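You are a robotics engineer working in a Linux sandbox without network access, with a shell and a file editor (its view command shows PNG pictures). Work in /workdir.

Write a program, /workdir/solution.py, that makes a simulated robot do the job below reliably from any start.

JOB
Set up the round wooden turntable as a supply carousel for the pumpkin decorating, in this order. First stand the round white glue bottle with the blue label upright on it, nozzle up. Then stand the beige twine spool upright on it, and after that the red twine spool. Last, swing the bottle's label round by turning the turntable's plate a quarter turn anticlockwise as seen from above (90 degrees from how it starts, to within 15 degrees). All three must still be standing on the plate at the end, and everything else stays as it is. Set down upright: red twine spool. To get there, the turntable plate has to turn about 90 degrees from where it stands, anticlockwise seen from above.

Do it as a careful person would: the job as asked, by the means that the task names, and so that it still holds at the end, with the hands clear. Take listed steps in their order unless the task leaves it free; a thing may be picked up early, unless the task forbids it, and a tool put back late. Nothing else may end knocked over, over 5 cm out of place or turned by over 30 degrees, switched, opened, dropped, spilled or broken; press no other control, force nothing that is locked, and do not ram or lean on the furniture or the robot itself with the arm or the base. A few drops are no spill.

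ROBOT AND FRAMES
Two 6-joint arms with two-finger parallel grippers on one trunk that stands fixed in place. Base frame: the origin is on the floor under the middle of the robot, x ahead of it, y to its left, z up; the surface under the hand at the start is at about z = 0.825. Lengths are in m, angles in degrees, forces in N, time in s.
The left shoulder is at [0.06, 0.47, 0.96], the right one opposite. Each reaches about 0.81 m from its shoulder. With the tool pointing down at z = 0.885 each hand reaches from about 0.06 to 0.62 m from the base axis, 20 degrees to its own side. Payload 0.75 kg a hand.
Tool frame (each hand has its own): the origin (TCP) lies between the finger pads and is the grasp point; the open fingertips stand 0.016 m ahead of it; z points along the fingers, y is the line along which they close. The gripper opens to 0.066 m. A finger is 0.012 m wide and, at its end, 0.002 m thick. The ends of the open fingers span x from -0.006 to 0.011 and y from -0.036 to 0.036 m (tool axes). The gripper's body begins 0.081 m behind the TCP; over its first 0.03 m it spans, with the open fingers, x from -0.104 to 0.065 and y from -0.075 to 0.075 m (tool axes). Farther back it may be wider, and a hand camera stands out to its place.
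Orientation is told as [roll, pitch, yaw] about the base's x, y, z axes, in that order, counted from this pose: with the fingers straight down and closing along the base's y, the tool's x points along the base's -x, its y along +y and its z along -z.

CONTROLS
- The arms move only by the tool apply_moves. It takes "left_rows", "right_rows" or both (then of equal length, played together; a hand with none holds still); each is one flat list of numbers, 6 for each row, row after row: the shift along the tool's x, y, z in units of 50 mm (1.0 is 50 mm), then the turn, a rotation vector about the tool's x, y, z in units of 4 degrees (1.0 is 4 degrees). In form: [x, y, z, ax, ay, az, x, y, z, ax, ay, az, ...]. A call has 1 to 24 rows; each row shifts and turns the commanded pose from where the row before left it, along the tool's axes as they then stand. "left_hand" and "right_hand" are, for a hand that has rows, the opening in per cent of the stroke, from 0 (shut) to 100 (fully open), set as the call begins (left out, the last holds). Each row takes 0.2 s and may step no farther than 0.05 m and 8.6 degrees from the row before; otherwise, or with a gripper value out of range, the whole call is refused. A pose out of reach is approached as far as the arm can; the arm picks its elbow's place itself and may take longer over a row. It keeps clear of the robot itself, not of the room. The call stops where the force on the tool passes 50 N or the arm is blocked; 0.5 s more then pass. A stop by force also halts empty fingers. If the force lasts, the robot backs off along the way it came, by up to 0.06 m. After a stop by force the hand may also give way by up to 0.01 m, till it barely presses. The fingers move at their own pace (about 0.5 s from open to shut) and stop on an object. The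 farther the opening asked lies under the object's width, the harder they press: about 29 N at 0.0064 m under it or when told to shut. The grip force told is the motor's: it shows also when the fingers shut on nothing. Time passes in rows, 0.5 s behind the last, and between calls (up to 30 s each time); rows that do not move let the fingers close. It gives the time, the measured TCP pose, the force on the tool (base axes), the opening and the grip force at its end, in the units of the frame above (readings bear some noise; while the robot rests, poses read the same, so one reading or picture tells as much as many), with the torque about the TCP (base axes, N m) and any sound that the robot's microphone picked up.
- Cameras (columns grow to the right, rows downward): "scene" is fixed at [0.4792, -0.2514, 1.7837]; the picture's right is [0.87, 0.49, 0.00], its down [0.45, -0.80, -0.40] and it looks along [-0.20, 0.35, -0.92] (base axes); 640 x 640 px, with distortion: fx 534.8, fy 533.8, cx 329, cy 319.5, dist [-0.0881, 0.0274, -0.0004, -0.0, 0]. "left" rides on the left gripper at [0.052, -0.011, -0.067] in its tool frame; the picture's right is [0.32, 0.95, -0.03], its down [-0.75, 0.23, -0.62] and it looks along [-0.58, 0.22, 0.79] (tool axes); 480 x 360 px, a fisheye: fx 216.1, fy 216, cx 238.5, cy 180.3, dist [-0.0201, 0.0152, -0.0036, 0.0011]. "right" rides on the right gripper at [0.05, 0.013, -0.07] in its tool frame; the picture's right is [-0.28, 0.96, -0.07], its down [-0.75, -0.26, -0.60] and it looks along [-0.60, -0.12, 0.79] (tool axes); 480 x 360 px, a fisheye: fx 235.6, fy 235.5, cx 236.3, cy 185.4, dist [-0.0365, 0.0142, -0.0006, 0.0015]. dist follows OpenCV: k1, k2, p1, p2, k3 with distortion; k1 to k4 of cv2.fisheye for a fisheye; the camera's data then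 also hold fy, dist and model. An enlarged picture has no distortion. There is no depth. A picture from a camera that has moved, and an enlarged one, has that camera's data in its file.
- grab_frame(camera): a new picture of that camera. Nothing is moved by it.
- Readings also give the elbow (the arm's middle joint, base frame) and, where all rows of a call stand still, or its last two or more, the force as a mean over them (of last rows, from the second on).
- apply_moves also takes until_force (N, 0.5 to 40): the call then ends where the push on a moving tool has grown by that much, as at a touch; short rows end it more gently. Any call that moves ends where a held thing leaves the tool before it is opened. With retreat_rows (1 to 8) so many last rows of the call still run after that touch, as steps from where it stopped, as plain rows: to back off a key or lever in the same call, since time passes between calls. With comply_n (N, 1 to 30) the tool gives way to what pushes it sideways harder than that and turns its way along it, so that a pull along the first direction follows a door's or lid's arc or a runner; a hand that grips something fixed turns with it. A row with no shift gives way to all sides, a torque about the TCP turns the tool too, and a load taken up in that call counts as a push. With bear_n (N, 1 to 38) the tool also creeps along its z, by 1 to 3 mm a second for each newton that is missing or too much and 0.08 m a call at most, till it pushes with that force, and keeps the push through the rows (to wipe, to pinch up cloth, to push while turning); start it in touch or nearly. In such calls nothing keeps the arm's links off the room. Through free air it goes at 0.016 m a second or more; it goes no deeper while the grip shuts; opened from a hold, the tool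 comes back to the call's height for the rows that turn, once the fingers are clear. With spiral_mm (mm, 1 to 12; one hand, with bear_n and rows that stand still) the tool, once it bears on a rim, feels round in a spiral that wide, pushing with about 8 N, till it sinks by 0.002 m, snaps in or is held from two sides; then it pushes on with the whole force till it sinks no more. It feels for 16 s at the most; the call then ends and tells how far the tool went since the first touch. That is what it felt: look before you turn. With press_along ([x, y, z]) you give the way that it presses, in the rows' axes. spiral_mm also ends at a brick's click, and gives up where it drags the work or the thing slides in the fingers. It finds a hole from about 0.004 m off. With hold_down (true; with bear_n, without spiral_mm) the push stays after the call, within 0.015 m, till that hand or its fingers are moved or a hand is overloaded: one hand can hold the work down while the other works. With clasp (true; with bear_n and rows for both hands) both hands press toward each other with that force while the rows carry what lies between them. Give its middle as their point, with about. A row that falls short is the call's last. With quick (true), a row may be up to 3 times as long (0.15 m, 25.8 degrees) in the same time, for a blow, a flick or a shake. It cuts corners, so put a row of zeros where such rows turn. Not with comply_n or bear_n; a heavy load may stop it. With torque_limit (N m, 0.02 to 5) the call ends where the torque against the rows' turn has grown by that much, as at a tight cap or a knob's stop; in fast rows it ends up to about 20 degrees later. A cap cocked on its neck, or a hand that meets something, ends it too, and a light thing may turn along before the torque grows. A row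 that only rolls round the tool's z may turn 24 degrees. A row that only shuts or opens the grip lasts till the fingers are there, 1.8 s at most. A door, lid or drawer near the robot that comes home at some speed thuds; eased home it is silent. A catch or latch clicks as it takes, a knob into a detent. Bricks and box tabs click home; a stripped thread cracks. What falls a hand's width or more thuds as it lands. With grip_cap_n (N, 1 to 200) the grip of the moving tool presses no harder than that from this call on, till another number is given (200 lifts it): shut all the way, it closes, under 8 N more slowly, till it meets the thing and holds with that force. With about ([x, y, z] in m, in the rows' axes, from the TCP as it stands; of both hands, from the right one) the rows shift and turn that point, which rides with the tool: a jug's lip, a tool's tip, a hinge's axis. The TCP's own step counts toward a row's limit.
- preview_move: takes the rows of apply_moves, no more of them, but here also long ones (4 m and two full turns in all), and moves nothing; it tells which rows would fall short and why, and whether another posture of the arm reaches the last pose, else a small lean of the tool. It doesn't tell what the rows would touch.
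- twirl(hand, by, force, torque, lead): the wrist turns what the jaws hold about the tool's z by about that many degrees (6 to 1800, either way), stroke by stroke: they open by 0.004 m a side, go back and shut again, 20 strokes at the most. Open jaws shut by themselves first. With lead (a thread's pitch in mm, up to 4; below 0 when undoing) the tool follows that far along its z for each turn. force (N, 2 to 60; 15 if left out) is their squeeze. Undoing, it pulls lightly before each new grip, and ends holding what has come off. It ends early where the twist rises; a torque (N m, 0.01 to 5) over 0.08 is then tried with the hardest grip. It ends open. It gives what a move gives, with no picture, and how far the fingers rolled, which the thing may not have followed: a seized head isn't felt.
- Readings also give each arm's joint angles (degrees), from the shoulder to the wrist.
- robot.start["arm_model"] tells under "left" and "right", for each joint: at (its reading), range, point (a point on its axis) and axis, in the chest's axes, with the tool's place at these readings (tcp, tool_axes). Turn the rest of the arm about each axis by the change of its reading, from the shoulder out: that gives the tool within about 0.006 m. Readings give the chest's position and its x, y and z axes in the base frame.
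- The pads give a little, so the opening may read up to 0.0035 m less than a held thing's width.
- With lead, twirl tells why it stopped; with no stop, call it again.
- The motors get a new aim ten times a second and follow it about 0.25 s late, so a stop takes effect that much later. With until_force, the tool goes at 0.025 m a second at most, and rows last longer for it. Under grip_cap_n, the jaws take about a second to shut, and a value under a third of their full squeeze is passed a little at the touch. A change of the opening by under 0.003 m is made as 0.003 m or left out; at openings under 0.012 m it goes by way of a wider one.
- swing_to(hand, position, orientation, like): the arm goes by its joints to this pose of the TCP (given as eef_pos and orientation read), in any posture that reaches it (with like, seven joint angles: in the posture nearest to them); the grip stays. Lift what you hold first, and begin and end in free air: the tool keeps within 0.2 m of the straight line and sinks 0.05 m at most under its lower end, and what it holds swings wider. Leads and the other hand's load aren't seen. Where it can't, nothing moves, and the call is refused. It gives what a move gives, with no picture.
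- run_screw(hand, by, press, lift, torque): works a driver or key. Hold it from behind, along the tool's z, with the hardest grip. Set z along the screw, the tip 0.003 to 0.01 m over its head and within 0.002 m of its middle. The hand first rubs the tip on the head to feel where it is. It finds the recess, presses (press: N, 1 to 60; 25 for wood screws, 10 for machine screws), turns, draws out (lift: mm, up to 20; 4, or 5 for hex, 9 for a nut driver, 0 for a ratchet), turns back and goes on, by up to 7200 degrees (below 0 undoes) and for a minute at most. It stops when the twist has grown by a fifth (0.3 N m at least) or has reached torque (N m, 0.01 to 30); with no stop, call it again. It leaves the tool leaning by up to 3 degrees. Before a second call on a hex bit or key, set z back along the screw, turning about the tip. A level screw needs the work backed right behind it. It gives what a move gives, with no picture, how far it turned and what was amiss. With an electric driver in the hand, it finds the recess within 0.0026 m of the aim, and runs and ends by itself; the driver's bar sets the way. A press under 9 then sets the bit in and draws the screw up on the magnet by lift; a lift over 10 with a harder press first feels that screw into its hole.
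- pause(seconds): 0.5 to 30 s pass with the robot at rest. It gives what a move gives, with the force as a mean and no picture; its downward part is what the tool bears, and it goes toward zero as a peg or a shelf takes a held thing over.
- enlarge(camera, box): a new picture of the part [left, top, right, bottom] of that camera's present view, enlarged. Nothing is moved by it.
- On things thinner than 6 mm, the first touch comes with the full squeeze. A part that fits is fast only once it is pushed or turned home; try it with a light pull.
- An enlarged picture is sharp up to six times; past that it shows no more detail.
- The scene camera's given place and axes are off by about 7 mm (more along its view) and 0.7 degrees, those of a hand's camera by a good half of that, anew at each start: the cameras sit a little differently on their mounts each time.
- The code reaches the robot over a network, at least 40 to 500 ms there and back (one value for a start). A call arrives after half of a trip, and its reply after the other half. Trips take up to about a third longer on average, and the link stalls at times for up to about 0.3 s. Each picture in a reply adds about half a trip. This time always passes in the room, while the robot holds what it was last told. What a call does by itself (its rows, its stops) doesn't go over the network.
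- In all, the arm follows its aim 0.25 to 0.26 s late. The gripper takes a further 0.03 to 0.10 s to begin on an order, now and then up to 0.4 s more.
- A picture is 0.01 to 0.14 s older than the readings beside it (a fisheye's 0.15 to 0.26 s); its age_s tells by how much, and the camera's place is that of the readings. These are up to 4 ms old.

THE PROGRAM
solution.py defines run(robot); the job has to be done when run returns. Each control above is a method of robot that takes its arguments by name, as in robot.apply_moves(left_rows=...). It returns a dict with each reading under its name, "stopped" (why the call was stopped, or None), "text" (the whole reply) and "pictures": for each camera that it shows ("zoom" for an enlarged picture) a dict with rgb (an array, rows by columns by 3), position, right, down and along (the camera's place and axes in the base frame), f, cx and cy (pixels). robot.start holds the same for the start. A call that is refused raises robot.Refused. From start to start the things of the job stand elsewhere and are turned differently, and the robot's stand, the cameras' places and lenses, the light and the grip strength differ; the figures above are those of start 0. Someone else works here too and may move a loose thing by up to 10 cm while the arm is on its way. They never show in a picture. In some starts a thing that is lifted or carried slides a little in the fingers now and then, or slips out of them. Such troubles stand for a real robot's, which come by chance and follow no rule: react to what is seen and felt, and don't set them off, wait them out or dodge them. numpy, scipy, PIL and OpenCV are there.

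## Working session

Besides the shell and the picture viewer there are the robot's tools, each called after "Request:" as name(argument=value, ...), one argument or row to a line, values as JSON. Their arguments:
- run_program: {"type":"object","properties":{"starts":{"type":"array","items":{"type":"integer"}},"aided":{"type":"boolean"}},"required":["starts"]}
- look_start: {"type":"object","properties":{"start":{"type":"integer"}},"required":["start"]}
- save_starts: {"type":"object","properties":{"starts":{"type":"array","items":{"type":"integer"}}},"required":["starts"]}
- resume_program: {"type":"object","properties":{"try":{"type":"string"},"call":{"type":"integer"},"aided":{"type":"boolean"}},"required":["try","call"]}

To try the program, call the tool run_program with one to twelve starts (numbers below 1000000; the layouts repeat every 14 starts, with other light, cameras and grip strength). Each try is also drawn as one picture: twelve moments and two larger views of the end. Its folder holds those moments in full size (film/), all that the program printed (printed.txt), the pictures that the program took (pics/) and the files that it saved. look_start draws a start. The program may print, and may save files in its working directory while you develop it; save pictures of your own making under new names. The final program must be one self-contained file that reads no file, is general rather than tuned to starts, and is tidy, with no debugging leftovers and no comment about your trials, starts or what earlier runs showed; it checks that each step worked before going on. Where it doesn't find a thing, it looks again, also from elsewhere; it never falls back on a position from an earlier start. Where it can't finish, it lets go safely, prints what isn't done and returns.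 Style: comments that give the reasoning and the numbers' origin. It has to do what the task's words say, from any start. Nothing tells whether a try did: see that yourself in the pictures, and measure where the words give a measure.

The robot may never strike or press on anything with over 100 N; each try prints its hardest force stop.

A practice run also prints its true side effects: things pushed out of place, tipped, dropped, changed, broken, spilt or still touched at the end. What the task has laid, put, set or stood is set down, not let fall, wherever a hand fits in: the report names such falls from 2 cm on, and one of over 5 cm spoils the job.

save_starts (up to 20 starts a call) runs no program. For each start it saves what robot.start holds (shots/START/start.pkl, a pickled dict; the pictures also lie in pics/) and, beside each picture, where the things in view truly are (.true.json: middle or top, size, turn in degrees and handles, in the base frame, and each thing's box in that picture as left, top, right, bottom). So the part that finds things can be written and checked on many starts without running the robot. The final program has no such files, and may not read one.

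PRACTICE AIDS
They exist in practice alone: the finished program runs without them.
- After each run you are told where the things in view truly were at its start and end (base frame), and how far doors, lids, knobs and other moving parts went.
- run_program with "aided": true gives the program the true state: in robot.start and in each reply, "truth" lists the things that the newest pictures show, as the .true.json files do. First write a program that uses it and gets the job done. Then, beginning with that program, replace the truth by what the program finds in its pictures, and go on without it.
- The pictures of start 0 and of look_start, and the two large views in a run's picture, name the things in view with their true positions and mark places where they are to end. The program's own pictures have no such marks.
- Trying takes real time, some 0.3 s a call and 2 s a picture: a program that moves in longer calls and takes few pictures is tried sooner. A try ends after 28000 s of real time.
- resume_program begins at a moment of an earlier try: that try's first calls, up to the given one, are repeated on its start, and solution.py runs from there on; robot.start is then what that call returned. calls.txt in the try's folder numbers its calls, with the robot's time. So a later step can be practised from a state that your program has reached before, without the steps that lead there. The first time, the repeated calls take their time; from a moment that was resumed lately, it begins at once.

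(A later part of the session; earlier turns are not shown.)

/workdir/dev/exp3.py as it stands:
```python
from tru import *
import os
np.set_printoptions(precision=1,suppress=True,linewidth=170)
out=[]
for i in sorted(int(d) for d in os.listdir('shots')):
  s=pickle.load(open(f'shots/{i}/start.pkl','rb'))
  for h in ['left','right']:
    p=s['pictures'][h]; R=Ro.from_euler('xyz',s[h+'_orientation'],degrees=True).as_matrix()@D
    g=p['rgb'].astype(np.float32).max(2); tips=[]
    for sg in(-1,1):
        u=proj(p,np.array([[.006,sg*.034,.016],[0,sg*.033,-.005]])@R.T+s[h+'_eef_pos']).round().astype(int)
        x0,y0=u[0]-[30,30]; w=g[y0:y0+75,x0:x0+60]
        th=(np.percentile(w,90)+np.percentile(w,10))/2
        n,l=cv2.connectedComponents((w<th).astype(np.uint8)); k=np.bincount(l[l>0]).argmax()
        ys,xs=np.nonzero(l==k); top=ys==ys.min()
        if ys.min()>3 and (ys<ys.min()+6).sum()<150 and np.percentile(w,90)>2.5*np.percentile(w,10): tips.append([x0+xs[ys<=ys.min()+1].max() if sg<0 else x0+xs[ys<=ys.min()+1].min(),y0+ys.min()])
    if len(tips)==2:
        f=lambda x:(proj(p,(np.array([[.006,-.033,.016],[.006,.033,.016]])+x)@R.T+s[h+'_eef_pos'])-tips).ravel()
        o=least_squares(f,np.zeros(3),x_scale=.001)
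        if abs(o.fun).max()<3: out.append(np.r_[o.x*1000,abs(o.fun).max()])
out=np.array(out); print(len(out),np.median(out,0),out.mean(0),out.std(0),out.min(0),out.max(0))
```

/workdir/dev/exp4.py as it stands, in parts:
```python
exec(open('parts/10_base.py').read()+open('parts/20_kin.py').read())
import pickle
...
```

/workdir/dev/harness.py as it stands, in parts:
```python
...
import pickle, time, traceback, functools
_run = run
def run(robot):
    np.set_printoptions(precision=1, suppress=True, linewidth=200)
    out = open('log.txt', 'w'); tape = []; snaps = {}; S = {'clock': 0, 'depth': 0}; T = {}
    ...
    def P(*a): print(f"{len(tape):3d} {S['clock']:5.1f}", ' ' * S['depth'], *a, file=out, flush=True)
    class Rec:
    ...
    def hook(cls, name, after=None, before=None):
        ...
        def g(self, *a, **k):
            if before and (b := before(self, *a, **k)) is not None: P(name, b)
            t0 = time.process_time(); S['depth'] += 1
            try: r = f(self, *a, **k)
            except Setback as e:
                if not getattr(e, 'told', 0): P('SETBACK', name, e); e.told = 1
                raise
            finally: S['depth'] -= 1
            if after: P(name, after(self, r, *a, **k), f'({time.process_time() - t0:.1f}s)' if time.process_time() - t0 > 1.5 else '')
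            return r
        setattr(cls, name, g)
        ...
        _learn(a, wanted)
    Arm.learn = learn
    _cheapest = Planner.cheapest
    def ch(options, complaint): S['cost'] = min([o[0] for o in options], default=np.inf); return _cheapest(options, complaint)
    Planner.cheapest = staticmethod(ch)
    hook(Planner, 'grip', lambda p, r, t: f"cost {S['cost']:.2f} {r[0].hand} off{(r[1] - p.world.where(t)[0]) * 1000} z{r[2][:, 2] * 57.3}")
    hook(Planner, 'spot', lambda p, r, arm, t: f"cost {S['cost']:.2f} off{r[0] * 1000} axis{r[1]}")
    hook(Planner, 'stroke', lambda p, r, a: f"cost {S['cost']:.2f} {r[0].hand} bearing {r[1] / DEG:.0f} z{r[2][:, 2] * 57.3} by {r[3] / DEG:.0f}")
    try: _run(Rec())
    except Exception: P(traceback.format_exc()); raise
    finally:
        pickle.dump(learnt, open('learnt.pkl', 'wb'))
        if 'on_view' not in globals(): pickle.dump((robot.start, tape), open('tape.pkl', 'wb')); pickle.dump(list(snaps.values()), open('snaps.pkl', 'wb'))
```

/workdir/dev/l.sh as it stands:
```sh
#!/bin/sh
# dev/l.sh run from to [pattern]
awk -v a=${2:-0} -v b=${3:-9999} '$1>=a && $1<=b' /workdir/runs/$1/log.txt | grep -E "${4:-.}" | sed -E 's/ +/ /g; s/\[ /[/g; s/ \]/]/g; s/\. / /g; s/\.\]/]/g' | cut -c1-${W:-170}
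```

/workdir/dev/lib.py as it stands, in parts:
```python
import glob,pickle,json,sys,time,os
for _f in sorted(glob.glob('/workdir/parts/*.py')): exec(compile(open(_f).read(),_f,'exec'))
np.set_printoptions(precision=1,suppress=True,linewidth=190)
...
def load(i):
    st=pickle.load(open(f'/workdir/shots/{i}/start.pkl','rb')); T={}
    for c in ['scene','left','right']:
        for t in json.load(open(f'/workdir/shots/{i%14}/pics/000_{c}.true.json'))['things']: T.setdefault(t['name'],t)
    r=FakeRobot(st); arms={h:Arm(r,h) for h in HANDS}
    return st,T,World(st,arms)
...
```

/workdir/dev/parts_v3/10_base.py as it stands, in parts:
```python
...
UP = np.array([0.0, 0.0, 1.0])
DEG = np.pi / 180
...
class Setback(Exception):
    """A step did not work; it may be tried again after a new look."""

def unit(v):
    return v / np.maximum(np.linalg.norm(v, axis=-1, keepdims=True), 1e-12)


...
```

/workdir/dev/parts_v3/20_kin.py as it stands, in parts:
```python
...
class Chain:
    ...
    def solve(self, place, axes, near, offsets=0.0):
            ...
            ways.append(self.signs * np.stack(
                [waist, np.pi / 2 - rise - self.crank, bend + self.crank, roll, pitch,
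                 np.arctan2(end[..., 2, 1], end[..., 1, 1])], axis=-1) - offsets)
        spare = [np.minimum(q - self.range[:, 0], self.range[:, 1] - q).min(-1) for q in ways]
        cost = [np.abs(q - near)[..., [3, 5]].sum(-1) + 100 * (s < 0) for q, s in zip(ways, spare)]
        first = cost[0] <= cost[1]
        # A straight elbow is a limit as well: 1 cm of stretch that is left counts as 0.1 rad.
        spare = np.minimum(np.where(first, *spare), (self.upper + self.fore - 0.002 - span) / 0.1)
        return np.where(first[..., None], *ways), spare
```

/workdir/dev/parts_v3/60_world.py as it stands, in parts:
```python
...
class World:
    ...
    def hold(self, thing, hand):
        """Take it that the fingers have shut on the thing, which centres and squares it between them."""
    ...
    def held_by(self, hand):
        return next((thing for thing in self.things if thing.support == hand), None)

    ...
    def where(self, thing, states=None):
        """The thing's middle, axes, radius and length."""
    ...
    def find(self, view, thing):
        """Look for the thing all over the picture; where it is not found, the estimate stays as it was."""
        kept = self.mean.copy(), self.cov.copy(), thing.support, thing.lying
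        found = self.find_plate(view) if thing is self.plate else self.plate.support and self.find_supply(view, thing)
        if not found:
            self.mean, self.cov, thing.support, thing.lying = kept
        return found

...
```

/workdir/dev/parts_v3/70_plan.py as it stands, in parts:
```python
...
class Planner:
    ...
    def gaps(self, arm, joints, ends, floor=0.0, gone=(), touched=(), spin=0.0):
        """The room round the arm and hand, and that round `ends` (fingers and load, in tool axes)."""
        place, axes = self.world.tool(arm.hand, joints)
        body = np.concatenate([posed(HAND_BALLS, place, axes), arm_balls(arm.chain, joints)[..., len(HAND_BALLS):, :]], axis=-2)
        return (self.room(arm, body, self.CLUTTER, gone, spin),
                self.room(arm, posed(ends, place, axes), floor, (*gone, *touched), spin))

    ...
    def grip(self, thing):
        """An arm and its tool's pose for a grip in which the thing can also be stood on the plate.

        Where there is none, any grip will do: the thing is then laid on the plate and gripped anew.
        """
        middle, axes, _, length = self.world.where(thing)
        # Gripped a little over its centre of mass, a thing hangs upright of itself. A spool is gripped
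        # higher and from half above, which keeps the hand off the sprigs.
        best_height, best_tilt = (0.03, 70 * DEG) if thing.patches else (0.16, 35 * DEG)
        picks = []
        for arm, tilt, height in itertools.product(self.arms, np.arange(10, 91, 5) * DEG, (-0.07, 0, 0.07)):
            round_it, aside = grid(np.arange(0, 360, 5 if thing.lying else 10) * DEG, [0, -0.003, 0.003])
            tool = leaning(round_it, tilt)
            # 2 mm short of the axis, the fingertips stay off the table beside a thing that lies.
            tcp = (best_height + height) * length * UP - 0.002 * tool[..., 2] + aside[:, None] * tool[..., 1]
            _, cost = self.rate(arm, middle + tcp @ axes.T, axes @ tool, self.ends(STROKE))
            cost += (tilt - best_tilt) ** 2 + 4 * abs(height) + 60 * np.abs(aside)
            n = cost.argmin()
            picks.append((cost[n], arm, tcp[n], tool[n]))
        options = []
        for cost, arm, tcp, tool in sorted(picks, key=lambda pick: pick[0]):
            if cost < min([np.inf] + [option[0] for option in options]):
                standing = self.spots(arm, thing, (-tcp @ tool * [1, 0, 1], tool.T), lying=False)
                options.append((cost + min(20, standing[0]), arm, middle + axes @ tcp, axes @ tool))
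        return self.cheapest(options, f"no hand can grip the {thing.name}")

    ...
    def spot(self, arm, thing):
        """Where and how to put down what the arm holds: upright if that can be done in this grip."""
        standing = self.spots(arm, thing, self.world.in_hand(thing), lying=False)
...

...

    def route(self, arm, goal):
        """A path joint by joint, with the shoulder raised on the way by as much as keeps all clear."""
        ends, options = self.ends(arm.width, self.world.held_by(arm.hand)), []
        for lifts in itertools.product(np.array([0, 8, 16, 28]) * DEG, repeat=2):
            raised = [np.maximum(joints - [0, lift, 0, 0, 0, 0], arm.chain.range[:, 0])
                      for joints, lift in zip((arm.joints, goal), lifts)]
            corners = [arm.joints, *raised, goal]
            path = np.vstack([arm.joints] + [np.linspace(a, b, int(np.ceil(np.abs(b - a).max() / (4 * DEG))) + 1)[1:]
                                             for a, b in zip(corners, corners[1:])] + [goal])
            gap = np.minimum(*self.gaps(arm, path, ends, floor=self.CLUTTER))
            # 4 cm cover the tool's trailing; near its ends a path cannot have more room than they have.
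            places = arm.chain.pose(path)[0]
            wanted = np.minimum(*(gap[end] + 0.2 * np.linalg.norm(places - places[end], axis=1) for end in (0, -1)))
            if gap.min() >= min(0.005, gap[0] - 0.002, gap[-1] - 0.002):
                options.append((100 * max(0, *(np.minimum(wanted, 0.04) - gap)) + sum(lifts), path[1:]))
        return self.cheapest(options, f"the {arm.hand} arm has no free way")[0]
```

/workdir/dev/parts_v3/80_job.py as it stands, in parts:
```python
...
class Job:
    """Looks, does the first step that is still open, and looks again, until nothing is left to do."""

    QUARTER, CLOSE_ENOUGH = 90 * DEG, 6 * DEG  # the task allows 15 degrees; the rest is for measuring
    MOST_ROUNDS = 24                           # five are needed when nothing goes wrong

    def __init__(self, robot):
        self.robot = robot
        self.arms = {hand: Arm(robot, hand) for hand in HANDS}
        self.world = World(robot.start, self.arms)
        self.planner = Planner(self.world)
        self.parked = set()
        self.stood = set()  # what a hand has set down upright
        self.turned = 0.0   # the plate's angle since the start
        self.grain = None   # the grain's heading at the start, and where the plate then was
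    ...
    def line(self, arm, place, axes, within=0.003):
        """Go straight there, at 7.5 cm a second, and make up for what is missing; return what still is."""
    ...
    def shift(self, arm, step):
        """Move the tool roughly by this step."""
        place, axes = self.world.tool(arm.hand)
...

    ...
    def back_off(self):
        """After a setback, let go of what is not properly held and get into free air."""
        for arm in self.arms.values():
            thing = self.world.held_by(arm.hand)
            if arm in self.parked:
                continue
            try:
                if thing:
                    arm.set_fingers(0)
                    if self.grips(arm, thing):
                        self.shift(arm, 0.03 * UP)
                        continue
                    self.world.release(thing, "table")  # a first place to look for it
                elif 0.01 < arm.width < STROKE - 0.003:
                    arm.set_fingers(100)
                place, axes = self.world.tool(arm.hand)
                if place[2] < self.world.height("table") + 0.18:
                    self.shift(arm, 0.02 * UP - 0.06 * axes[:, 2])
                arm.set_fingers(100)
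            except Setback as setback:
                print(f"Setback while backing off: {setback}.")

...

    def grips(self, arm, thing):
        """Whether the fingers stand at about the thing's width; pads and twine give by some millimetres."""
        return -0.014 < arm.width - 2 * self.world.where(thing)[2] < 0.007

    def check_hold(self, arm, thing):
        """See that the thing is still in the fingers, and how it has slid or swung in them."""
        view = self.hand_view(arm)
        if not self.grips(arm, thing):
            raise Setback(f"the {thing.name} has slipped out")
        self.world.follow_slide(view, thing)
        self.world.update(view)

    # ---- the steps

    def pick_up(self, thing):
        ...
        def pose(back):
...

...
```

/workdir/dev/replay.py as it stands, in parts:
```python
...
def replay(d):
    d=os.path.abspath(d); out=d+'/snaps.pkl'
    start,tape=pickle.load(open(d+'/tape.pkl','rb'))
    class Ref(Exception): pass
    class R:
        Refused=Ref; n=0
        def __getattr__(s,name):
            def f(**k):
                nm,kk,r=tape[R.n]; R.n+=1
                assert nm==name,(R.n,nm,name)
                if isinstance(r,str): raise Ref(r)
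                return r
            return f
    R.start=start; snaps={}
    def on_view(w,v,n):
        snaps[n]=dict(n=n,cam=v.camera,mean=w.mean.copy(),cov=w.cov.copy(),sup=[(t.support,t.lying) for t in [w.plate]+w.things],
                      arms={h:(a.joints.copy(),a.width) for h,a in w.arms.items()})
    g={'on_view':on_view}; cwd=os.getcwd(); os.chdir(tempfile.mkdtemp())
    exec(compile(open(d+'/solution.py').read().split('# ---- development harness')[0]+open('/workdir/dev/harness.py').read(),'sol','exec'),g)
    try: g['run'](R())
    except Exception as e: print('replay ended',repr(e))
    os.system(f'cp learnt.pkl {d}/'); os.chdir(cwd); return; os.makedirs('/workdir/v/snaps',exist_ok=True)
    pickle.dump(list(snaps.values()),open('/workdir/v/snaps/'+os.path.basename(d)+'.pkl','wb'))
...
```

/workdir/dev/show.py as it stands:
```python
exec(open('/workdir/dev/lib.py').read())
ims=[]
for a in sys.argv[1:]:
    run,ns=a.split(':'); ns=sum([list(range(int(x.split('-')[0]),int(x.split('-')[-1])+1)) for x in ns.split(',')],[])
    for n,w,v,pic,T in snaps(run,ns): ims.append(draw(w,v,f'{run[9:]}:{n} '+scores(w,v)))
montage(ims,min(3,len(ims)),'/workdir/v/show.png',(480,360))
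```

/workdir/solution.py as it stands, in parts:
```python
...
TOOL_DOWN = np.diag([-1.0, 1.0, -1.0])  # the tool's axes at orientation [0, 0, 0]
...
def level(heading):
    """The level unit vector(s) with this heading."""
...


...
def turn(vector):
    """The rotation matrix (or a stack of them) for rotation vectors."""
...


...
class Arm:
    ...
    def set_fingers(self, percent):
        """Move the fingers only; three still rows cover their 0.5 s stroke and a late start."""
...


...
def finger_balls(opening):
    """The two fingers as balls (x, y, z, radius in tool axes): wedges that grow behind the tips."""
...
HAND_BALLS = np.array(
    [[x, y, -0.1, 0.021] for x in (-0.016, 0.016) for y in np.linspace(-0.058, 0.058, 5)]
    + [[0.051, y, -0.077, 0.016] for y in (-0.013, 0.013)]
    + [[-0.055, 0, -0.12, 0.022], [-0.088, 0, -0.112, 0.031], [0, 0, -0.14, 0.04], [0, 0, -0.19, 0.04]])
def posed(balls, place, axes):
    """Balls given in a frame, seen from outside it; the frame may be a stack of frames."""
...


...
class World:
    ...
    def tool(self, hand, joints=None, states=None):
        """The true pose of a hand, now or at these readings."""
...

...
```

```bash
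cd /workdir && python3 - <<'EOF'
import re
p='parts/70_plan.py'; s=open(p).read()
a=s.index('    def route(self, arm, goal):')
s=s[:a]+'''    def route(self, arm, goal):
        """A path joint by joint, with the shoulder raised by just as much as keeps all clear.

        It stays low, so that what is carried is never far above the table.
        """
        steps = np.arange(int(np.abs(goal - arm.joints).max() / (4 * DEG)) + 2)
        lifts = np.outer(np.arange(0, 31, 2) * DEG, [0, 1, 0, 0, 0, 0])[:, None]
        joints = np.maximum(np.linspace(arm.joints, goal, len(steps)) - lifts, arm.chain.range[:, 0])
        ends = self.ends(arm.width, self.world.held_by(arm.hand))
        gap, places = np.minimum(*self.gaps(arm, joints, ends, floor=self.CLUTTER)), arm.chain.pose(joints)[0]
        # 4 cm cover the tool's trailing; near its ends a path cannot have more room than they have.
        wanted = np.minimum(*(gap[0, end] + 0.2 * norm(places - places[0, end]) for end in (0, -1)))
        needed = np.maximum(np.minimum(wanted, 0.04) - gap, 0).argmin(0)
        # The shoulder rises and sinks by one lift a row; what is left at the ends it does on the spot.
        needed = (needed - np.abs(steps - steps[:, None])).max(1)
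        cells = [(lift, 0) for lift in range(needed[0])] + list(zip(needed, steps))
        cells += [(lift, -1) for lift in reversed(range(needed[-1]))]
        if min(gap[cell] for cell in cells) < min(0.005, *(gap[0, [0, -1]] - 0.002)):
            raise Setback(f"the {arm.hand} arm has no free way")
        return [joints[cell] for cell in cells[1:]]


'''
s=s.replace('''        # Gripped a little over its centre of mass, a thing hangs upright of itself. A spool is gripped
        # higher and from half above, which keeps the hand off the sprigs.
        best_height, best_tilt = (0.03, 70 * DEG) if thing.patches else (0.16, 35 * DEG)
        picks = []
        for arm, tilt, height in itertools.product(self.arms, np.arange(10, 91, 5) * DEG, (-0.07, 0, 0.07)):''','''        # Gripped a little over its middle, a thing hangs upright of itself and may slide far before it
        # is lost. A spool is gripped from half above, which keeps the hand off the sprigs.
        best_height, best_tilt = 0.03, (70 if thing.patches else 30) * DEG
        picks = []
        for arm, tilt, height in itertools.product(self.arms, np.arange(10, 91, 5) * DEG, (-0.07, 0, 0.07, 0.14)):''')
open(p,'w').write(s)

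p='parts/10_base.py'; s=open(p).read()
s=s.replace('''def unit(v):
    return v / np.maximum(np.linalg.norm(v, axis=-1, keepdims=True), 1e-12)
''','''def norm(v):
    return np.linalg.norm(v, axis=-1)


def unit(v):
    return v / np.maximum(norm(v), 1e-12)[..., None]
''')
open(p,'w').write(s)

p='parts/80_job.py'; s=open(p).read()
s=s.replace('''                    if self.grips(arm, thing):
''','''                    if arm.width > self.EMPTY:
''')
s=s.replace('''    def grips(self, arm, thing):
        """Whether the fingers stand at about the thing's width; pads and twine give by some millimetres."""
        return -0.014 < arm.width - 2 * self.world.where(thing)[2] < 0.007

''','')
s=s.replace('''        if not self.grips(arm, thing):
            raise Setback(f"the {thing.name} has slipped out")''','''        if arm.width <= self.EMPTY:
            raise Setback(f"the {thing.name} has slipped out")''')
s=s.replace('''        if not self.grips(arm, thing):
            raise Setback(f"the fingers missed the {thing.name}")
        # A thing that lay swings its foot down as it is turned up, so it needs more height.
        lift = 0.12 if thing.lying else 0.08
        world.hold(thing, arm.hand)
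        self.shift(arm, lift * UP)
''','''        # Pads and twine give by some millimetres.
        if not -0.014 < arm.width - 2 * world.where(thing)[2] < 0.007:
            raise Setback(f"the fingers missed the {thing.name}")
        world.hold(thing, arm.hand)
        self.shift(arm, 0.08 * UP)
''')
s=s.replace('''    MOST_ROUNDS = 24                           # five are needed when nothing goes wrong
''','''    MOST_ROUNDS = 24                           # five are needed when nothing goes wrong
    EMPTY = 0.005                              # shut fingers read more even on the bottle's nozzle
''')
open(p,'w').write(s)

# shorter spelling of the norms
import glob
def fix(s):
    out='';i=0
    while True:
        j=s.find('np.linalg.norm(',i)
        if j<0: return out+s[i:]
        k=j+len('np.linalg.norm(');d=1
        while d:
            d+= (s[k]=='(')-(s[k]==')');k+=1
        arg=s[j+len('np.linalg.norm('):k-1]
        if arg=='v, axis=-1': out+=s[i:k];i=k;continue
        tail=''
        if arg.endswith(', axis=-1, keepdims=True'): arg=arg[:-len(', axis=-1, keepdims=True')];tail='[..., None]'
        arg=re.sub(r', axis=-?1$','',arg)
        out+=s[i:j]+'norm('+arg+')'+tail;i=k
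for p in glob.glob('parts/*.py'):
    s=open(p).read();open(p,'w').write(fix(s))
EOF
grep -n "norm(" parts/*.py | cut -c1-170
```

```text
parts/10_base.py:27:def norm(v):
parts/10_base.py:28:    return np.linalg.norm(v, axis=-1)
parts/10_base.py:32:    return v / np.maximum(norm(v), 1e-12)[..., None]
parts/20_kin.py:12:        self.upper = norm(points[3] - points[1])
parts/20_kin.py:13:        self.fore = norm(points[5] - points[3])
parts/20_kin.py:14:        self.last = norm(np.array(model["tcp"]) + chest - points[5])
parts/20_kin.py:45:        span = norm(wrist)
parts/30_arm.py:97:    count = int(max(norm(p1 - p0) / shift, norm(whole) / angle)) + 1
parts/40_shapes.py:68:            grazing /= norm(eye[..., :2])
parts/40_shapes.py:105:                               shown * norm(normals)))
parts/50_view.py:65:        angle = np.interp(norm(flat), self.radii, self.angles)[..., None]
parts/60_world.py:232:            step = np.maximum(min(reach, widest * radius), blur * norm(points)[..., None] / view.f)
parts/60_world.py:269:            pixel = norm(points) / view.f  # a pixel's size at each point
parts/60_world.py:279:                strength = 0.25 * norm(step) ** 0.5 * view.sample(colour, pixels[:, :-12])
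parts/60_world.py:282:                strength = norm(step) * view.fits(colour, pixels[:, :-12], pixels[:, 12:])
parts/60_world.py:376:                radius = norm(three[0] - middle)
parts/60_world.py:377:                on_rim = np.abs(norm(points - middle) - radius) < 0.04 * radius
parts/60_world.py:415:        off = norm(places - self.where(self.plate)[0][:2])
parts/60_world.py:433:            beyond = norm(states[:, slots[:2]] - top[:2]) - plate_radius
parts/70_plan.py:26:        gaps += [norm(centres - ball[:3]) - 0.09 for ball in arm_balls(other.chain, other.joints)[2::4]]
parts/70_plan.py:75:        return joints[norm(place - work).argmax()]
parts/70_plan.py:134:            cost += 10 * norm(out) - dot(unit(out), axes[..., 2]) + 5 * share
parts/70_plan.py:208:        wanted = np.minimum(*(gap[0, end] + 0.2 * norm(places - places[0, end]) for end in (0, -1)))
parts/80_job.py:80:            if norm(missing) > 0.009:  # more than lag: something is in the way
parts/80_job.py:83:            if norm(missing) < within:
parts/80_job.py:207:        if self.grain is None or norm((world.plate_top()[0] - self.grain[1])[:2]) > 0.04:
parts/80_job.py:218:        if norm(self.world.where(thing)[0] - before) > 0.025:
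parts/80_job.py:265:        if norm(world.plate_top()[0] - planned) > 0.025:
```

```bash
cd /workdir && sed -i 's/elif 0.01 < arm.width < STROKE - 0.003:/elif self.EMPTY < arm.width < STROKE - 0.003:/' parts/80_job.py && python3 - <<'EOF'
p='dev/harness.py'; s=open(p).read()
s=s.replace('''    try: _run(Rec())
''','''    import os
    rng = np.random.default_rng(int.from_bytes(os.urandom(4), 'big')); done = set()
    _pick = Job.pick_up
    def pick(j, t):
        _pick(j, t)
        kind = FAULTS.get(t.name)
        if kind and t.name not in done:
            done.add(t.name); arm = j.arms[t.support]
            p, a = j.world.tool(arm.hand)
            for _ in range(30):
                b = turn(level(rng.uniform(0, 6.3)) * (30 if kind == 'tip' else 4) * DEG) @ a
                try: j.line(arm, p - 0.035 * UP, b, within=0.02); break
                except Setback: pass
            P('FAULT', kind, t.name); arm.set_fingers(100); arm.set_fingers(0)
    Job.pick_up = pick
    _travel = Job.travel; count = [0]
    def travel(j, arm, q):
        _travel(j, arm, q); count[0] += 1
        if count[0] in FAULTS:
            w = j.world; t = ([w.plate] + w.things)[FAULTS[count[0]]]; d = level(rng.uniform(0, 6.3))[:2] * rng.uniform(0.03, 0.1)
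            P('FAULT shift', t.name, d * 1000)
            for o in [t] + [o for o in w.things if t is w.plate and o.support == 'plate']: w.mean[w.slots[o, 'pose'][:2]] += d
    Job.travel = travel
    try: _run(Rec())
''')
s=s.replace("_run = run\n","_run = run\nFAULTS = {}\n",1)
s=s.replace('''    finally:
''','''    finally:
        Job.pick_up, Job.travel = _pick, _travel
''') if False else s
open(p,'w').write(s)
EOF
cat > dev/build.sh <<'EOF'
#!/bin/sh
cd /workdir; cat parts/*.py > solution.py; [ "$1" = final ] || cat dev/harness.py >> solution.py
[ -n "$1" ] && [ "$1" != final ] && echo "FAULTS = $1" >> solution.py
python3 -m py_compile solution.py
EOF
dev/build.sh "{'beige spool':'tip','red spool':'tip'}"; tail -3 solution.py; cat dev/sum.py
```

```text
        pickle.dump(learnt, open('learnt.pkl', 'wb'))
        if 'on_view' not in globals(): pickle.dump((robot.start, tape), open('tape.pkl', 'wb')); pickle.dump(list(snaps.values()), open('snaps.pkl', 'wb'))
FAULTS = {'beige spool':'tip','red spool':'tip'}
import sys,re,glob
for d in sum((sorted(glob.glob('/workdir/runs/'+a),key=lambda s:(s.split('_')[0],int(s.split('start')[-1]))) for a in sys.argv[1:]),[]):
    L=[' '.join(l.split()) for l in open(d+'/log.txt')]; o=[]
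    for i,l in enumerate(L):
        n=l.split()[0] if l else ''
        if m:=re.search(r' grip cost (\S+) (.)',l): o.append(f'| {n} g{m[2]}{float(m[1]):.1f}')
        if m:=re.search(r'set_fingers \S+ 0 width (\S+)',l): o.append(f'w{float(m[1])*1000:.0f}')
        if m:=re.search(r' spot cost (\S+)',l): o.append(f's{float(m[1]):.1f}')
        if m:=re.search(r' stroke cost (\S+) (.).* by (\S+)',l): o.append(f'| T{m[2]}{float(m[1]):.1f}:{m[3]}')
        if m:=re.search(r'lower_to_touch.* foot (\S+) true',l):
            t=[re.search(r'tilt(\S+)',x) for x in L[i+1:i+3]]; t=[x for x in t if x]; o.append(f'f{float(m[1]):.0f} t{t[0][1] if t else "?"}')
        if re.search('SETBACK|STOPPED|REFUSED|SOUND|SLID|Traceback',l): o.append(f'\n     <{n} {l.split(" ",2)[2][:110]}>')
    last=[l for l in L if 'overview' in l][-1:]
    print(d.split('/')[-1],' '.join(o),re.sub(r'.*missing|\(.*','',last[0]) if last else '')
```

Request:
run_program(
  starts=[25,26,27,29],
  aided=true,
)

```text
start 25: the program ran to its end; ended at 312 s after 173 calls; force stops 0; side effects: none; picture: runs/014_start25/film.png
truly, at the start (base frame, m): craft glue bottle middle [0.499, 0.244, 0.742], turned -96.0 degrees; turntable top [0.368, 0.06, 0.759], turned 82.0 degrees; jute twine spool middle [0.377, -0.142, 0.763], turned -101.0 degrees; red twine spool middle [0.668, 0.199, 0.763], turned -135.0 degrees; turntable plate middle [0.368, 0.06, 0.75], turned to 0.0 degrees (shut 0.0, open 360.0); houseleek rosette middle [0.49, -0.125, 0.738], turned -146.0 degrees; glue tip cap middle [0.565, 0.237, 0.742], turned -96.0 degrees; green senecio sprig middle [0.546, 0.325, 0.729], turned -59.0 degrees; green aeonium rosette middle [0.681, -0.163, 0.741], turned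 -124.0 degrees; lilac graptoveria rosette middle [0.714, -0.018, 0.739], turned -108.0 degrees; green senecio sprig middle [0.638, 0.357, 0.732], turned -96.0 degrees; watch chain sprig middle [0.645, 0.372, 0.738], turned -96.0 degrees; green senecio sprig middle [0.665, 0.344, 0.73], turned -96.0 degrees; green senecio sprig middle [0.679, 0.286, 0.73], turned -116.0 degrees; green senecio sprig middle [0.687, 0.381, 0.735], turned -96.0 degrees
truly, at the end (base frame, m): craft glue bottle middle [0.367, 0.143, 0.83], turned -47.0 degrees; turntable top [0.368, 0.06, 0.759], turned 171.0 degrees; jute twine spool middle [0.438, 0.026, 0.802], turned 121.0 degrees; red twine spool middle [0.308, 0.039, 0.802], turned -103.0 degrees; turntable plate middle [0.368, 0.06, 0.75], turned to 89.4 degrees (shut 0.0, open 360.0)
truly, parts that move: turntable plate turns from 0 (shut) to 360 (open) degrees: 0 at the start, -4 to 90.6 on the way, 89.4 at the end
Setback: the beige spool has slipped out.
Done: all three stand on the plate, which is turned by 90 degrees.

start 26: the program ran to its end; ended at 262 s after 155 calls; force stops 0; side effects: twine tipped; picture: runs/014_start26/film.png
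truly, at the start (base frame, m): craft glue bottle middle [0.474, 0.209, 0.859], turned -91.0 degrees; turntable top [0.394, -0.016, 0.879], turned -2.0 degrees; jute twine spool middle [0.375, -0.222, 0.884], turned 103.0 degrees; red twine spool middle [0.639, 0.202, 0.884], turned 97.0 degrees; turntable plate middle [0.394, -0.016, 0.869], turned to 0.0 degrees (shut 0.0, open 360.0); glue tip cap middle [0.551, 0.208, 0.859], turned -91.0 degrees; houseleek rosette middle [0.566, -0.257, 0.854], turned -142.0 degrees; green senecio sprig middle [0.552, 0.317, 0.844], turned -119.0 degrees
truly, at the end (base frame, m): craft glue bottle middle [0.395, 0.086, 0.96], turned -47.0 degrees; turntable top [0.395, -0.016, 0.879], turned 89.0 degrees; jute twine spool middle [0.476, -0.063, 0.929], turned -92.0 degrees; red twine spool middle [0.312, -0.061, 0.929], turned 165.0 degrees; turntable plate middle [0.395, -0.016, 0.869], turned to 91.4 degrees (shut 0.0, open 360.0); purple aeonium rosette middle [0.583, 0.698, 0.864], turned -91.0 degrees; watch chain sprig middle [0.571, 0.46, 0.841], turned -144.0 degrees; bronze graptosedum sprig middle [0.659, 0.591, 0.858], turned -91.0 degrees
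truly, parts that move: turntable plate turns from 0 (shut) to 360 (open) degrees: 0 at the start, -0.6 to 91.6 on the way, 91.4 at the end
Setback: the beige spool has slipped out.
Done: all three stand on the plate, which is turned by 91 degrees.

start 27: the program ran to its end; ended at 535 s after 261 calls; force stops 0; side effects: twine tipped; red twine tipped; picture: runs/014_start27/film.png
truly, at the start (base frame, m): craft glue bottle middle [0.147, 0.982, 0.785], turned -5.0 degrees; turntable top [0.348, 0.888, 0.801], turned -91.0 degrees; jute twine spool middle [0.509, 0.799, 0.804], turned -109.0 degrees; red twine spool middle [0.19, 1.115, 0.804], turned 154.0 degrees; turntable plate middle [0.348, 0.888, 0.792], turned to 0.0 degrees (shut 0.0, open 360.0); glue tip cap middle [0.154, 1.052, 0.785], turned -5.0 degrees; green senecio sprig middle [0.034, 1.089, 0.772], turned -5.0 degrees
truly, at the end (base frame, m): craft glue bottle middle [0.408, 0.946, 0.875], turned -44.0 degrees; turntable top [0.348, 0.888, 0.801], turned -93.0 degrees; jute twine spool middle [0.274, 0.907, 0.843], turned -147.0 degrees; red twine spool middle [0.222, 1.145, 0.785], turned -91.0 degrees; turntable plate middle [0.348, 0.888, 0.792], turned to -1.5 degrees (shut 0.0, open 360.0)
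truly, parts that move: turntable plate turns from 0 (shut) to 360 (open) degrees: 0 at the start, -1.5 to 0 on the way, -1.5 at the end
Setback: the beige spool has slipped out.
Setback: the red spool has been moved.
Setback: no hand can grip the red spool.
Setback: no hand can grip the red spool.
Setback: no hand can grip the red spool.
Setback: no hand can grip the red spool.
Setback: no hand can grip the red spool.
Setback: no hand can grip the red spool.
Setback: no hand can grip the red spool.
Setback: no hand can grip the red spool.
Setback: no hand can grip the red spool.
Setback: no hand can grip the red spool.
Setback: no hand can grip the red spool.
Setback: no hand can grip the red spool.
Setback: no hand can grip the red spool.
Setback: no hand can grip the red spool.
Setback: no hand can grip the red spool.
Setback: no hand can grip the red spool.
Setback: no hand can grip the red spool.
Setback: no hand can grip the red spool.
Setback: no hand can grip the red spool.
Setback: no hand can grip the red spool.
Not done: the red spool has not been seen standing on the turntable.
Not done: the plate is turned by -1 of 90 degrees.

start 29: the program ran to its end; ended at 308 s after 168 calls; force stops 0; side effects: none; picture: runs/014_start29/film.png
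truly, at the start (base frame, m): craft glue bottle middle [0.449, 0.307, 0.842], turned -90.0 degrees; turntable top [0.401, 0.093, 0.861], turned -69.0 degrees; jute twine spool middle [0.373, -0.143, 0.867], turned -32.0 degrees; red twine spool middle [0.647, 0.286, 0.867], turned 46.0 degrees; turntable plate middle [0.401, 0.093, 0.851], turned to 0.0 degrees (shut 0.0, open 360.0); houseleek rosette middle [0.546, -0.14, 0.837], turned -70.0 degrees; glue tip cap middle [0.523, 0.307, 0.842], turned -90.0 degrees; green aeonium rosette middle [0.647, -0.106, 0.841], turned -45.0 degrees; green senecio sprig middle [0.544, 0.414, 0.828], turned -113.0 degrees
truly, at the end (base frame, m): craft glue bottle middle [0.397, 0.188, 0.94], turned -34.0 degrees; turntable top [0.401, 0.093, 0.861], turned 22.0 degrees; jute twine spool middle [0.325, 0.045, 0.911], turned -23.0 degrees; red twine spool middle [0.477, 0.05, 0.911], turned 92.0 degrees; turntable plate middle [0.401, 0.093, 0.851], turned to 91.0 degrees (shut 0.0, open 360.0); watch chain sprig middle [0.527, 0.571, 0.825], turned -79.0 degrees; glue tip cap middle [0.397, 0.188, 1.015], turned -34.0 degrees; green senecio sprig middle [0.544, 0.414, 0.828], turned -113.0 degrees; watch chain sprig middle [0.596, 0.467, 0.837], turned -89.0 degrees; bronze graptosedum sprig middle [0.62, 0.684, 0.841], turned -90.0 degrees; green senecio sprig middle [0.59, 0.45, 0.83], turned -90.0 degrees; watch chain sprig middle [0.626, 0.527, 0.828], turned -89.0 degrees; pink sedum tip middle [0.628, 0.545, 0.833], turned -90.0 degrees; finger jade sprig middle [0.636, 0.607, 0.829], turned -89.0 degrees
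truly, parts that move: turntable plate turns from 0 (shut) to 360 (open) degrees: 0 at the start, -16.5 to 91.5 on the way, 91 at the end
Done: all three stand on the plate, which is turned by 91 degrees.
```

```bash
cd /workdir && sed -i "s/SETBACK|STOPPED/FAULT|SETBACK|STOPPED/" dev/sum.py && python3 dev/sum.py '014*' | cut -c1-240 | uniq -f1 | head -40
```

```text
014_start25 | 8 gl1.1 w39 s0.5 f1 t0.6/0 | 44 gr0.1 w42 
     <57 FAULT tip beige spool> w0 
     <61 SETBACK put_down the beige spool has slipped out> w0 | 69 gr2.5 w42 s1.0 f-3 t1.1/179 | 105 gl0.8 w42 
     <116 SETBACK line the left arm cannot reach that far> 
     <117 FAULT tip red spool> w22 
     <121 follow_slide 0.16->0.83 SLID red:le[-6.5 -4.6 4.1] tilt12.3/2 in[ 22.8 -6.4 43.4 21.1 -162.9] w0.022> s0.1 
     <125 follow_slide 0.28->1.00 SLID red:le[-3.1 -0.8 2.6] tilt5.3/5 in[ 19. 2.1 50.2 15.8 -161.2] w0.0186> f1 t0.7/1 | Tl2.1:48 w0 | Tr0.0:47 w0  [] turned 90.1 true 89.4
014_start26 | 8 gl1.3 w47 s0.1 f1 t0.1/0 | 44 gr0.6 w46 
     <56 FAULT tip beige spool> w0 
     <60 SETBACK put_down the beige spool has slipped out> w0 | 68 gr1.8 w47 s0.1 f2 t0.6/180 | 102 gl0.3 w48 
     <113 SETBACK line the left arm cannot reach that far> 
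     <114 FAULT tip red spool> w45 
     <118 follow_slide 0.19->0.64 SLID red:le[-10.9 12.1 33.8] tilt21.9/25 in[ 14.7 2.5 -3.6 -6.1 -144. ] w0.0446> s0.0 
     <122 follow_slide 0.65->1.00 SLID red:le[-5.5 -1.6 1.3] tilt6.2/6 in[ 35.6 4.5 25.7 -6.2 -150.7] w0.0432> f3 t1.2/1 | Tr0.0:93 w0  [] turned 91.1 true 91.4
014_start27 | 10 gl1.5 w42 s0.2 f-1 t0.6/0 | 45 gl0.4 w46 
     <58 FAULT tip beige spool> w0 
     <62 SETBACK put_down the beige spool has slipped out> w0 | 70 gl2.5 w44 s0.2 f-1 t3.2/178 
     <99 follow_slide 0.56->0.81 SLID bei:le[-0.5 5.4 2.1] tilt3.2/178 in[ 14.9 -0.4 2.3 1.3 -117.1] w0.0429> | 108 gl0.3 
     <111 SETBACK pick_up the red spool has been moved> 
     <119 SETBACK grip no hand can grip the red spool> 
     <258 SETBACK grip no hand can grip the red spool>  [] turned -1.0 true -1.5
014_start29 | 8 gl0.8 w45 s0.0 f1 t0.2/0 | 42 gr0.4 w47 
     <54 FAULT tip beige spool> w54 s0.0 
     <62 follow_slide 0.21->0.52 SLID bei:re[12.8 13.2 -6.3] tilt9.0/64 in[ 26.2 1.6 44.4 2.9 -146.4] w0.045> f-10 t0.8/58 | 80 gl3.2 w47 s0.2 f0 t0.9/0 | 113 gl0.4 w46 
     <124 SETBACK line the left arm cannot reach that far> 
     <125 FAULT tip red spool> w50 
     <129 follow_slide 0.24->0.63 SLID red:le[-7.5 -9.3 28.9] tilt18.0/16 in[ 11.5 -2.2 17.5 8.7 -160.3] w0.0496> s0.0 
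     <134 follow_slide 0.70->1.00 SLID red:le[-2.1 -1.2 4.5] tilt4.4/3 in[ 18.1 -3.8 42.1 6.1 -163.9] w0.0487> f2 t0.7/0 | Tr0.2:107 w0  [] turned 91.4 true 91.0
```

View /workdir/runs/014_start27/film.png

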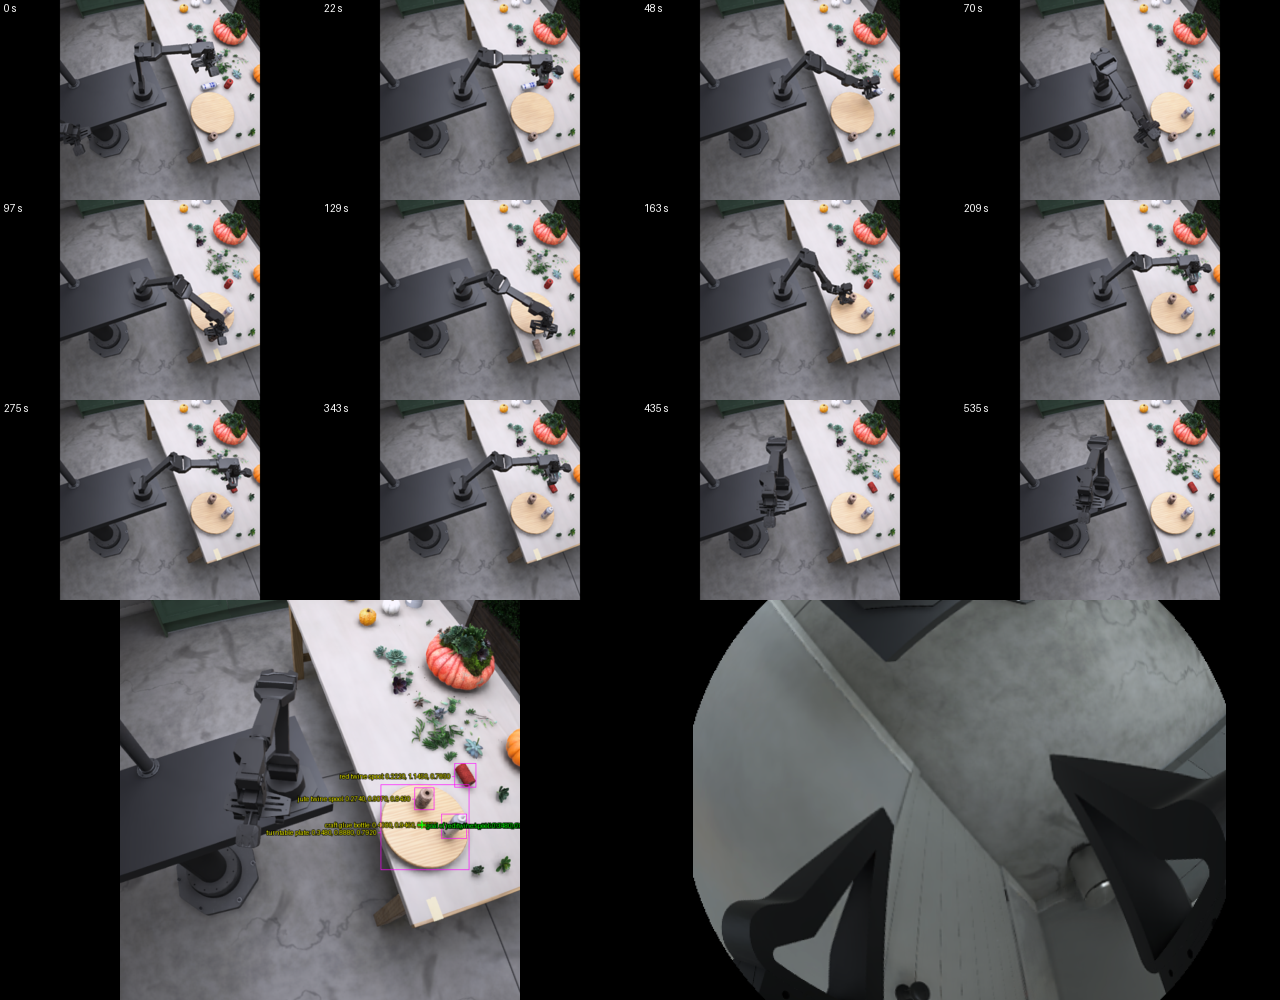

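```bash
cd /workdir && dev/l.sh 014_start27 103 119 | cut -c1-220; python3 - <<'EOF'
import pickle,glob
for d in sorted(glob.glob('runs/014*')):
    start,tape=pickle.load(open(d+'/tape.pkl','rb'))
    o=[]
    for name in ('jute twine spool','red twine spool'):
        ts=[t.get('tilt') for r in [start]+[x[2] for x in tape if isinstance(x[2],dict)] for t in r.get('truth',[]) if t['name']==name]
        o.append((ts[0],ts[-1]))
    print(d,o)
print(start['arm_model']['left']['range'])
EOF
python3 dev/show.py 014_start27:108,111
```

```text
103 178.1 swing left q[25.3 -21.4 104.2 2.1 98.9 2.8] d[-0.1 -0.3 0 -0.1 -0.1 -0.4] 
104 178.1 update scene [0.99 0.78 0.88 1.00] tur:te[1.3 5.9 3.2] glu:pe[0.6 5.6 2.5] bei:pe[1 4.9 2.5] red:te[-0.7 8.2 2.3] 
104 178.1 overview missing [] turned -0.7 true -1.5 
104 178.1 pick_up red spool
106 185.5 swing left q[-72.2 29.1 57.5 1.9 84.5 2.3] d[-0.1 0.3 -0.9 0.2 0.8 -0.3] 
108 186.6 update left [0.99 0.89 - 1.00] tur:te[1 6.3 2.9] glu:pe[0.7 5.1 2.5] red:te[-0.2 7.4 2.1] 
108 186.6 grip cost 0.28 left off[-0.2 -1 4.2] z[5.2 28.2 -49.6] 
109 190.6 swing left q[-78.9 37.3 71.2 1.6 42.8 3.3] d[0.1 0.4 -0.5 0.1 0.7 -0.3] 
111 191.8 update left [- - - 0.00] 
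111 191.8 find left True [- - - 1.00] red:tLe[-1.6 6.8 3.1] 
111 191.8 SETBACK pick_up the red spool has been moved
111 191.8 back_off 
112 194.4 line left [175.1 1043.2 967.3] d[-0.9 0.5 -2] F[3.9 20.4 -1.1] q[-78.9 28 73.7 2 50.4 2.8] 
113 195.7 set_fingers left 100 width 0.0659 
115 202.4 swing left q[24.8 -21.5 104.5 2.4 98.3 2.2] d[-1 -0.3 0.2 0.1 0.2 -1.1] 
116 202.4 update scene [0.99 0.79 0.88 0.94] tur:te[1.3 5.6 3] glu:pe[0.9 5.2 2.6] bei:pe[0.9 4.9 2.4] red:tLe[-0.2 6.2 3] 
116 202.4 overview missing [] turned -0.8 true -1.5 
116 202.4 pick_up red spool
117 209.1 swing left q[-71 36.1 48 2.2 87.3 2.2] d[0.2 0.9 -2.1 0.1 1.5 -0.2] 
119 210.2 update left [1.00 0.86 - 1.00] tur:te[0.9 6.1 2.8] glu:pe[1.1 4.6 2.8] red:tLe[-0 5.7 2.8] 
119 210.2 SETBACK grip no hand can grip the red spool
119 210.2 back_off 
runs/014_start25 [(0, 180), (0, 0)]
runs/014_start26 [(0, 180), (0, 0)]
runs/014_start27 [(0, 180), (0, 90)]
runs/014_start29 [(0, 0), (0, 0)]
[[-175.0, 175.0], [-104.0, 70.0], [0.0, 0.0], [2.0, 178.0], [-175.0, 175.0], [-105.0, 126.0], [-175.0, 175.0]]
```

View /workdir/v/show.png

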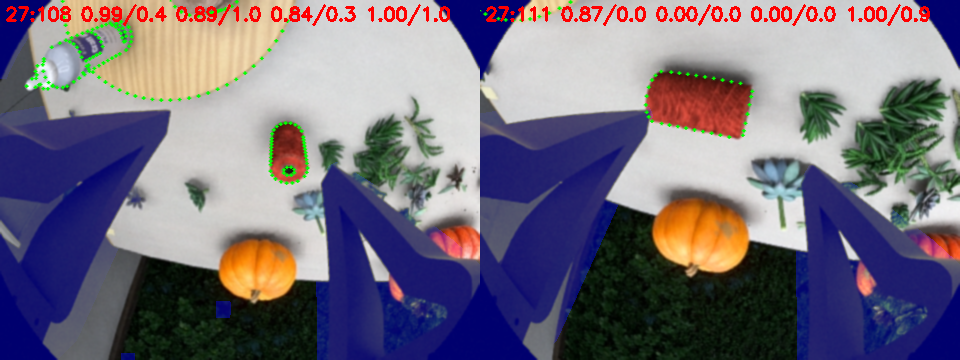

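```bash
cd /workdir && cat > dev/t16.py <<'EOF'
import sys,glob,pickle,re
sys.path.insert(0,'/workdir')
import numpy as np
from solution import *
np.set_printoptions(precision=0,suppress=True,linewidth=200)
d='runs/'+sys.argv[1];n=int(sys.argv[2]);hand='left'
start,tape=pickle.load(open(d+'/tape.pkl','rb'))
r=next(t[2] for t in tape[:n-1][::-1] if 'left_eef_pos' in t[2])
T={t['name']:t for x in tape[:n-1] for t in x[2].get('truth',[])}
red=T['red twine spool'];print(red)
p=np.array(r['left_eef_pos']);A=Rotation.from_euler('xyz',r['left_orientation'],degrees=True).as_matrix()@TOOL_DOWN
o=[]
for row in np.reshape(tape[n-1][1]['left_rows'],(-1,6)):
    p=p+A@row[:3]*.05;A=A@turn(row[3:]*4*DEG)
    b=posed(np.vstack([finger_balls(.066),HAND_BALLS]),p,A);q=b[:,:3]-red['centre']
    g=np.hypot(np.maximum(norm(q[:,:2])-.023,0),np.maximum(q[:,2]-.043,0))-b[:,3]
    o.append(g.min()*1000)
print(np.array(o));print(tape[n-1][2]['text'][:400])
for x in tape[n-1:n+3]: print([(t['centre'],t.get('tilt')) for t in x[2].get('truth',[]) if t['name']=='red twine spool'])
EOF
python3 dev/t16.py 014_start27 109; grep -n "SETBACK" runs/010_start13/log.txt; ls runs/014_start27/film
```

```text
{'name': 'red twine spool', 'centre': [0.19, 1.115, 0.804], 'size': [0.047, 0.045, 0.083], 'yaw': 154.0, 'tilt': 0, 'foot_top_z': [0.762, 0.845]}
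[167. 152. 136. 122. 108.  94.  81.  70.  59.  50.  43.]
clock: 190.6
left_eef_pos: [0.1822, 1.067, 0.8905]
left_orientation: [-3.5, -28.0, 83.6]
left_ft_force: [1.2, 2.2, 5.7]
left_wrist_torque: [-0.33, 0.19, -0.07]
left_gripper_width: 0.0659
left_gripper_force: 0.0
left_joint angles: [-78.8, 37.7, 0.0, 70.7, 1.7, 43.5, 3.0]
left_elbow: [0.1052, 0.696, 1.161]
right_eef_pos: [0.2754, -0.5744, 1.0974]
right_orientation: [1.5, 0.0, -25.2]
right_ft_force: 
[([0.221, 1.128, 0.785], 90)]
[([0.222, 1.145, 0.785], 90)]
[([0.222, 1.145, 0.785], 90)]
[([0.222, 1.145, 0.785], 90)]
46: 53 104.2   SETBACK pick_up the beige spool has been moved
00_0s.png
01_22s.png
02_48s.png
03_70s.png
04_97s.png
05_129s.png
06_163s.png
07_209s.png
08_275s.png
09_343s.png
10_435s.png
11_535s.png
```

```bash
cd /workdir && dev/l.sh 010_start13 48 53 | cut -c1-150; python3 - <<'EOF'
import pickle,glob,cv2,numpy as np
start,tape=pickle.load(open('runs/010_start13/tape.pkl','rb'))
print([(i,t['centre'],t['yaw'],t['tilt']) for i,x in enumerate(tape[47:55],48) for t in x[2].get('truth',[]) if t['name']=='jute twine spool'])
start,tape=pickle.load(open('runs/014_start26/tape.pkl','rb'))
ims=[]
for i,x in enumerate(tape,1):
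    for c,p in x[2].get('pictures',{}).items():
        if c=='right' and (i in range(43,51) or i>135): ims.append((i,p['rgb']))
print([i for i,_ in ims])
cv2.imwrite('v/show.png',np.hstack([ims[k][1][:300,60:420] for k in (0,1,-1)])[...,::-1])
EOF
```

```text
 48 99.2 swing left q[-45 28.5 79.3 19.9 60 -54] d[0.2 -0.3 0.4 -0.6 -0 0.7] 
 50 100.5 update left [1.00 - 0.93 -] tur:te[-5.9 -2.8 -0.9] bei:te[-7.3 0.6 -1] 
 51 102.9 line left [482.3 800.8 870.3] d[0.1 0.6 1.5] F[-5.5 -3.7 3.8] q[-43.6 33.4 79.5 20.1 54.6 -54.2] 
 53 104.2 update left [1.00 - 0.01 -] tur:te[-5.9 -3 -0.9] 
 53 104.2 find left True [1.00 - 0.94 -] bei:te[-5 1.4 -2.1] 
 53 104.2 SETBACK pick_up the beige spool has been moved
 53 104.2 back_off 
[(48, [0.509, 0.799, 0.804], -109.0, 0), (49, [0.509, 0.799, 0.804], -109.0, 0), (50, [0.509, 0.799, 0.804], -109.0, 0), (51, [0.575, 0.795, 0.804], -110.0, 1), (52, [0.577, 0.795, 0.804], -110.0, 0), (53, [0.577, 0.795, 0.804], -110.0, 0), (54, [0.577, 0.795, 0.804], -110.0, 0), (55, [0.577, 0.795, 0.804], -110.0, 0)]
[44, 47, 50, 138]
```

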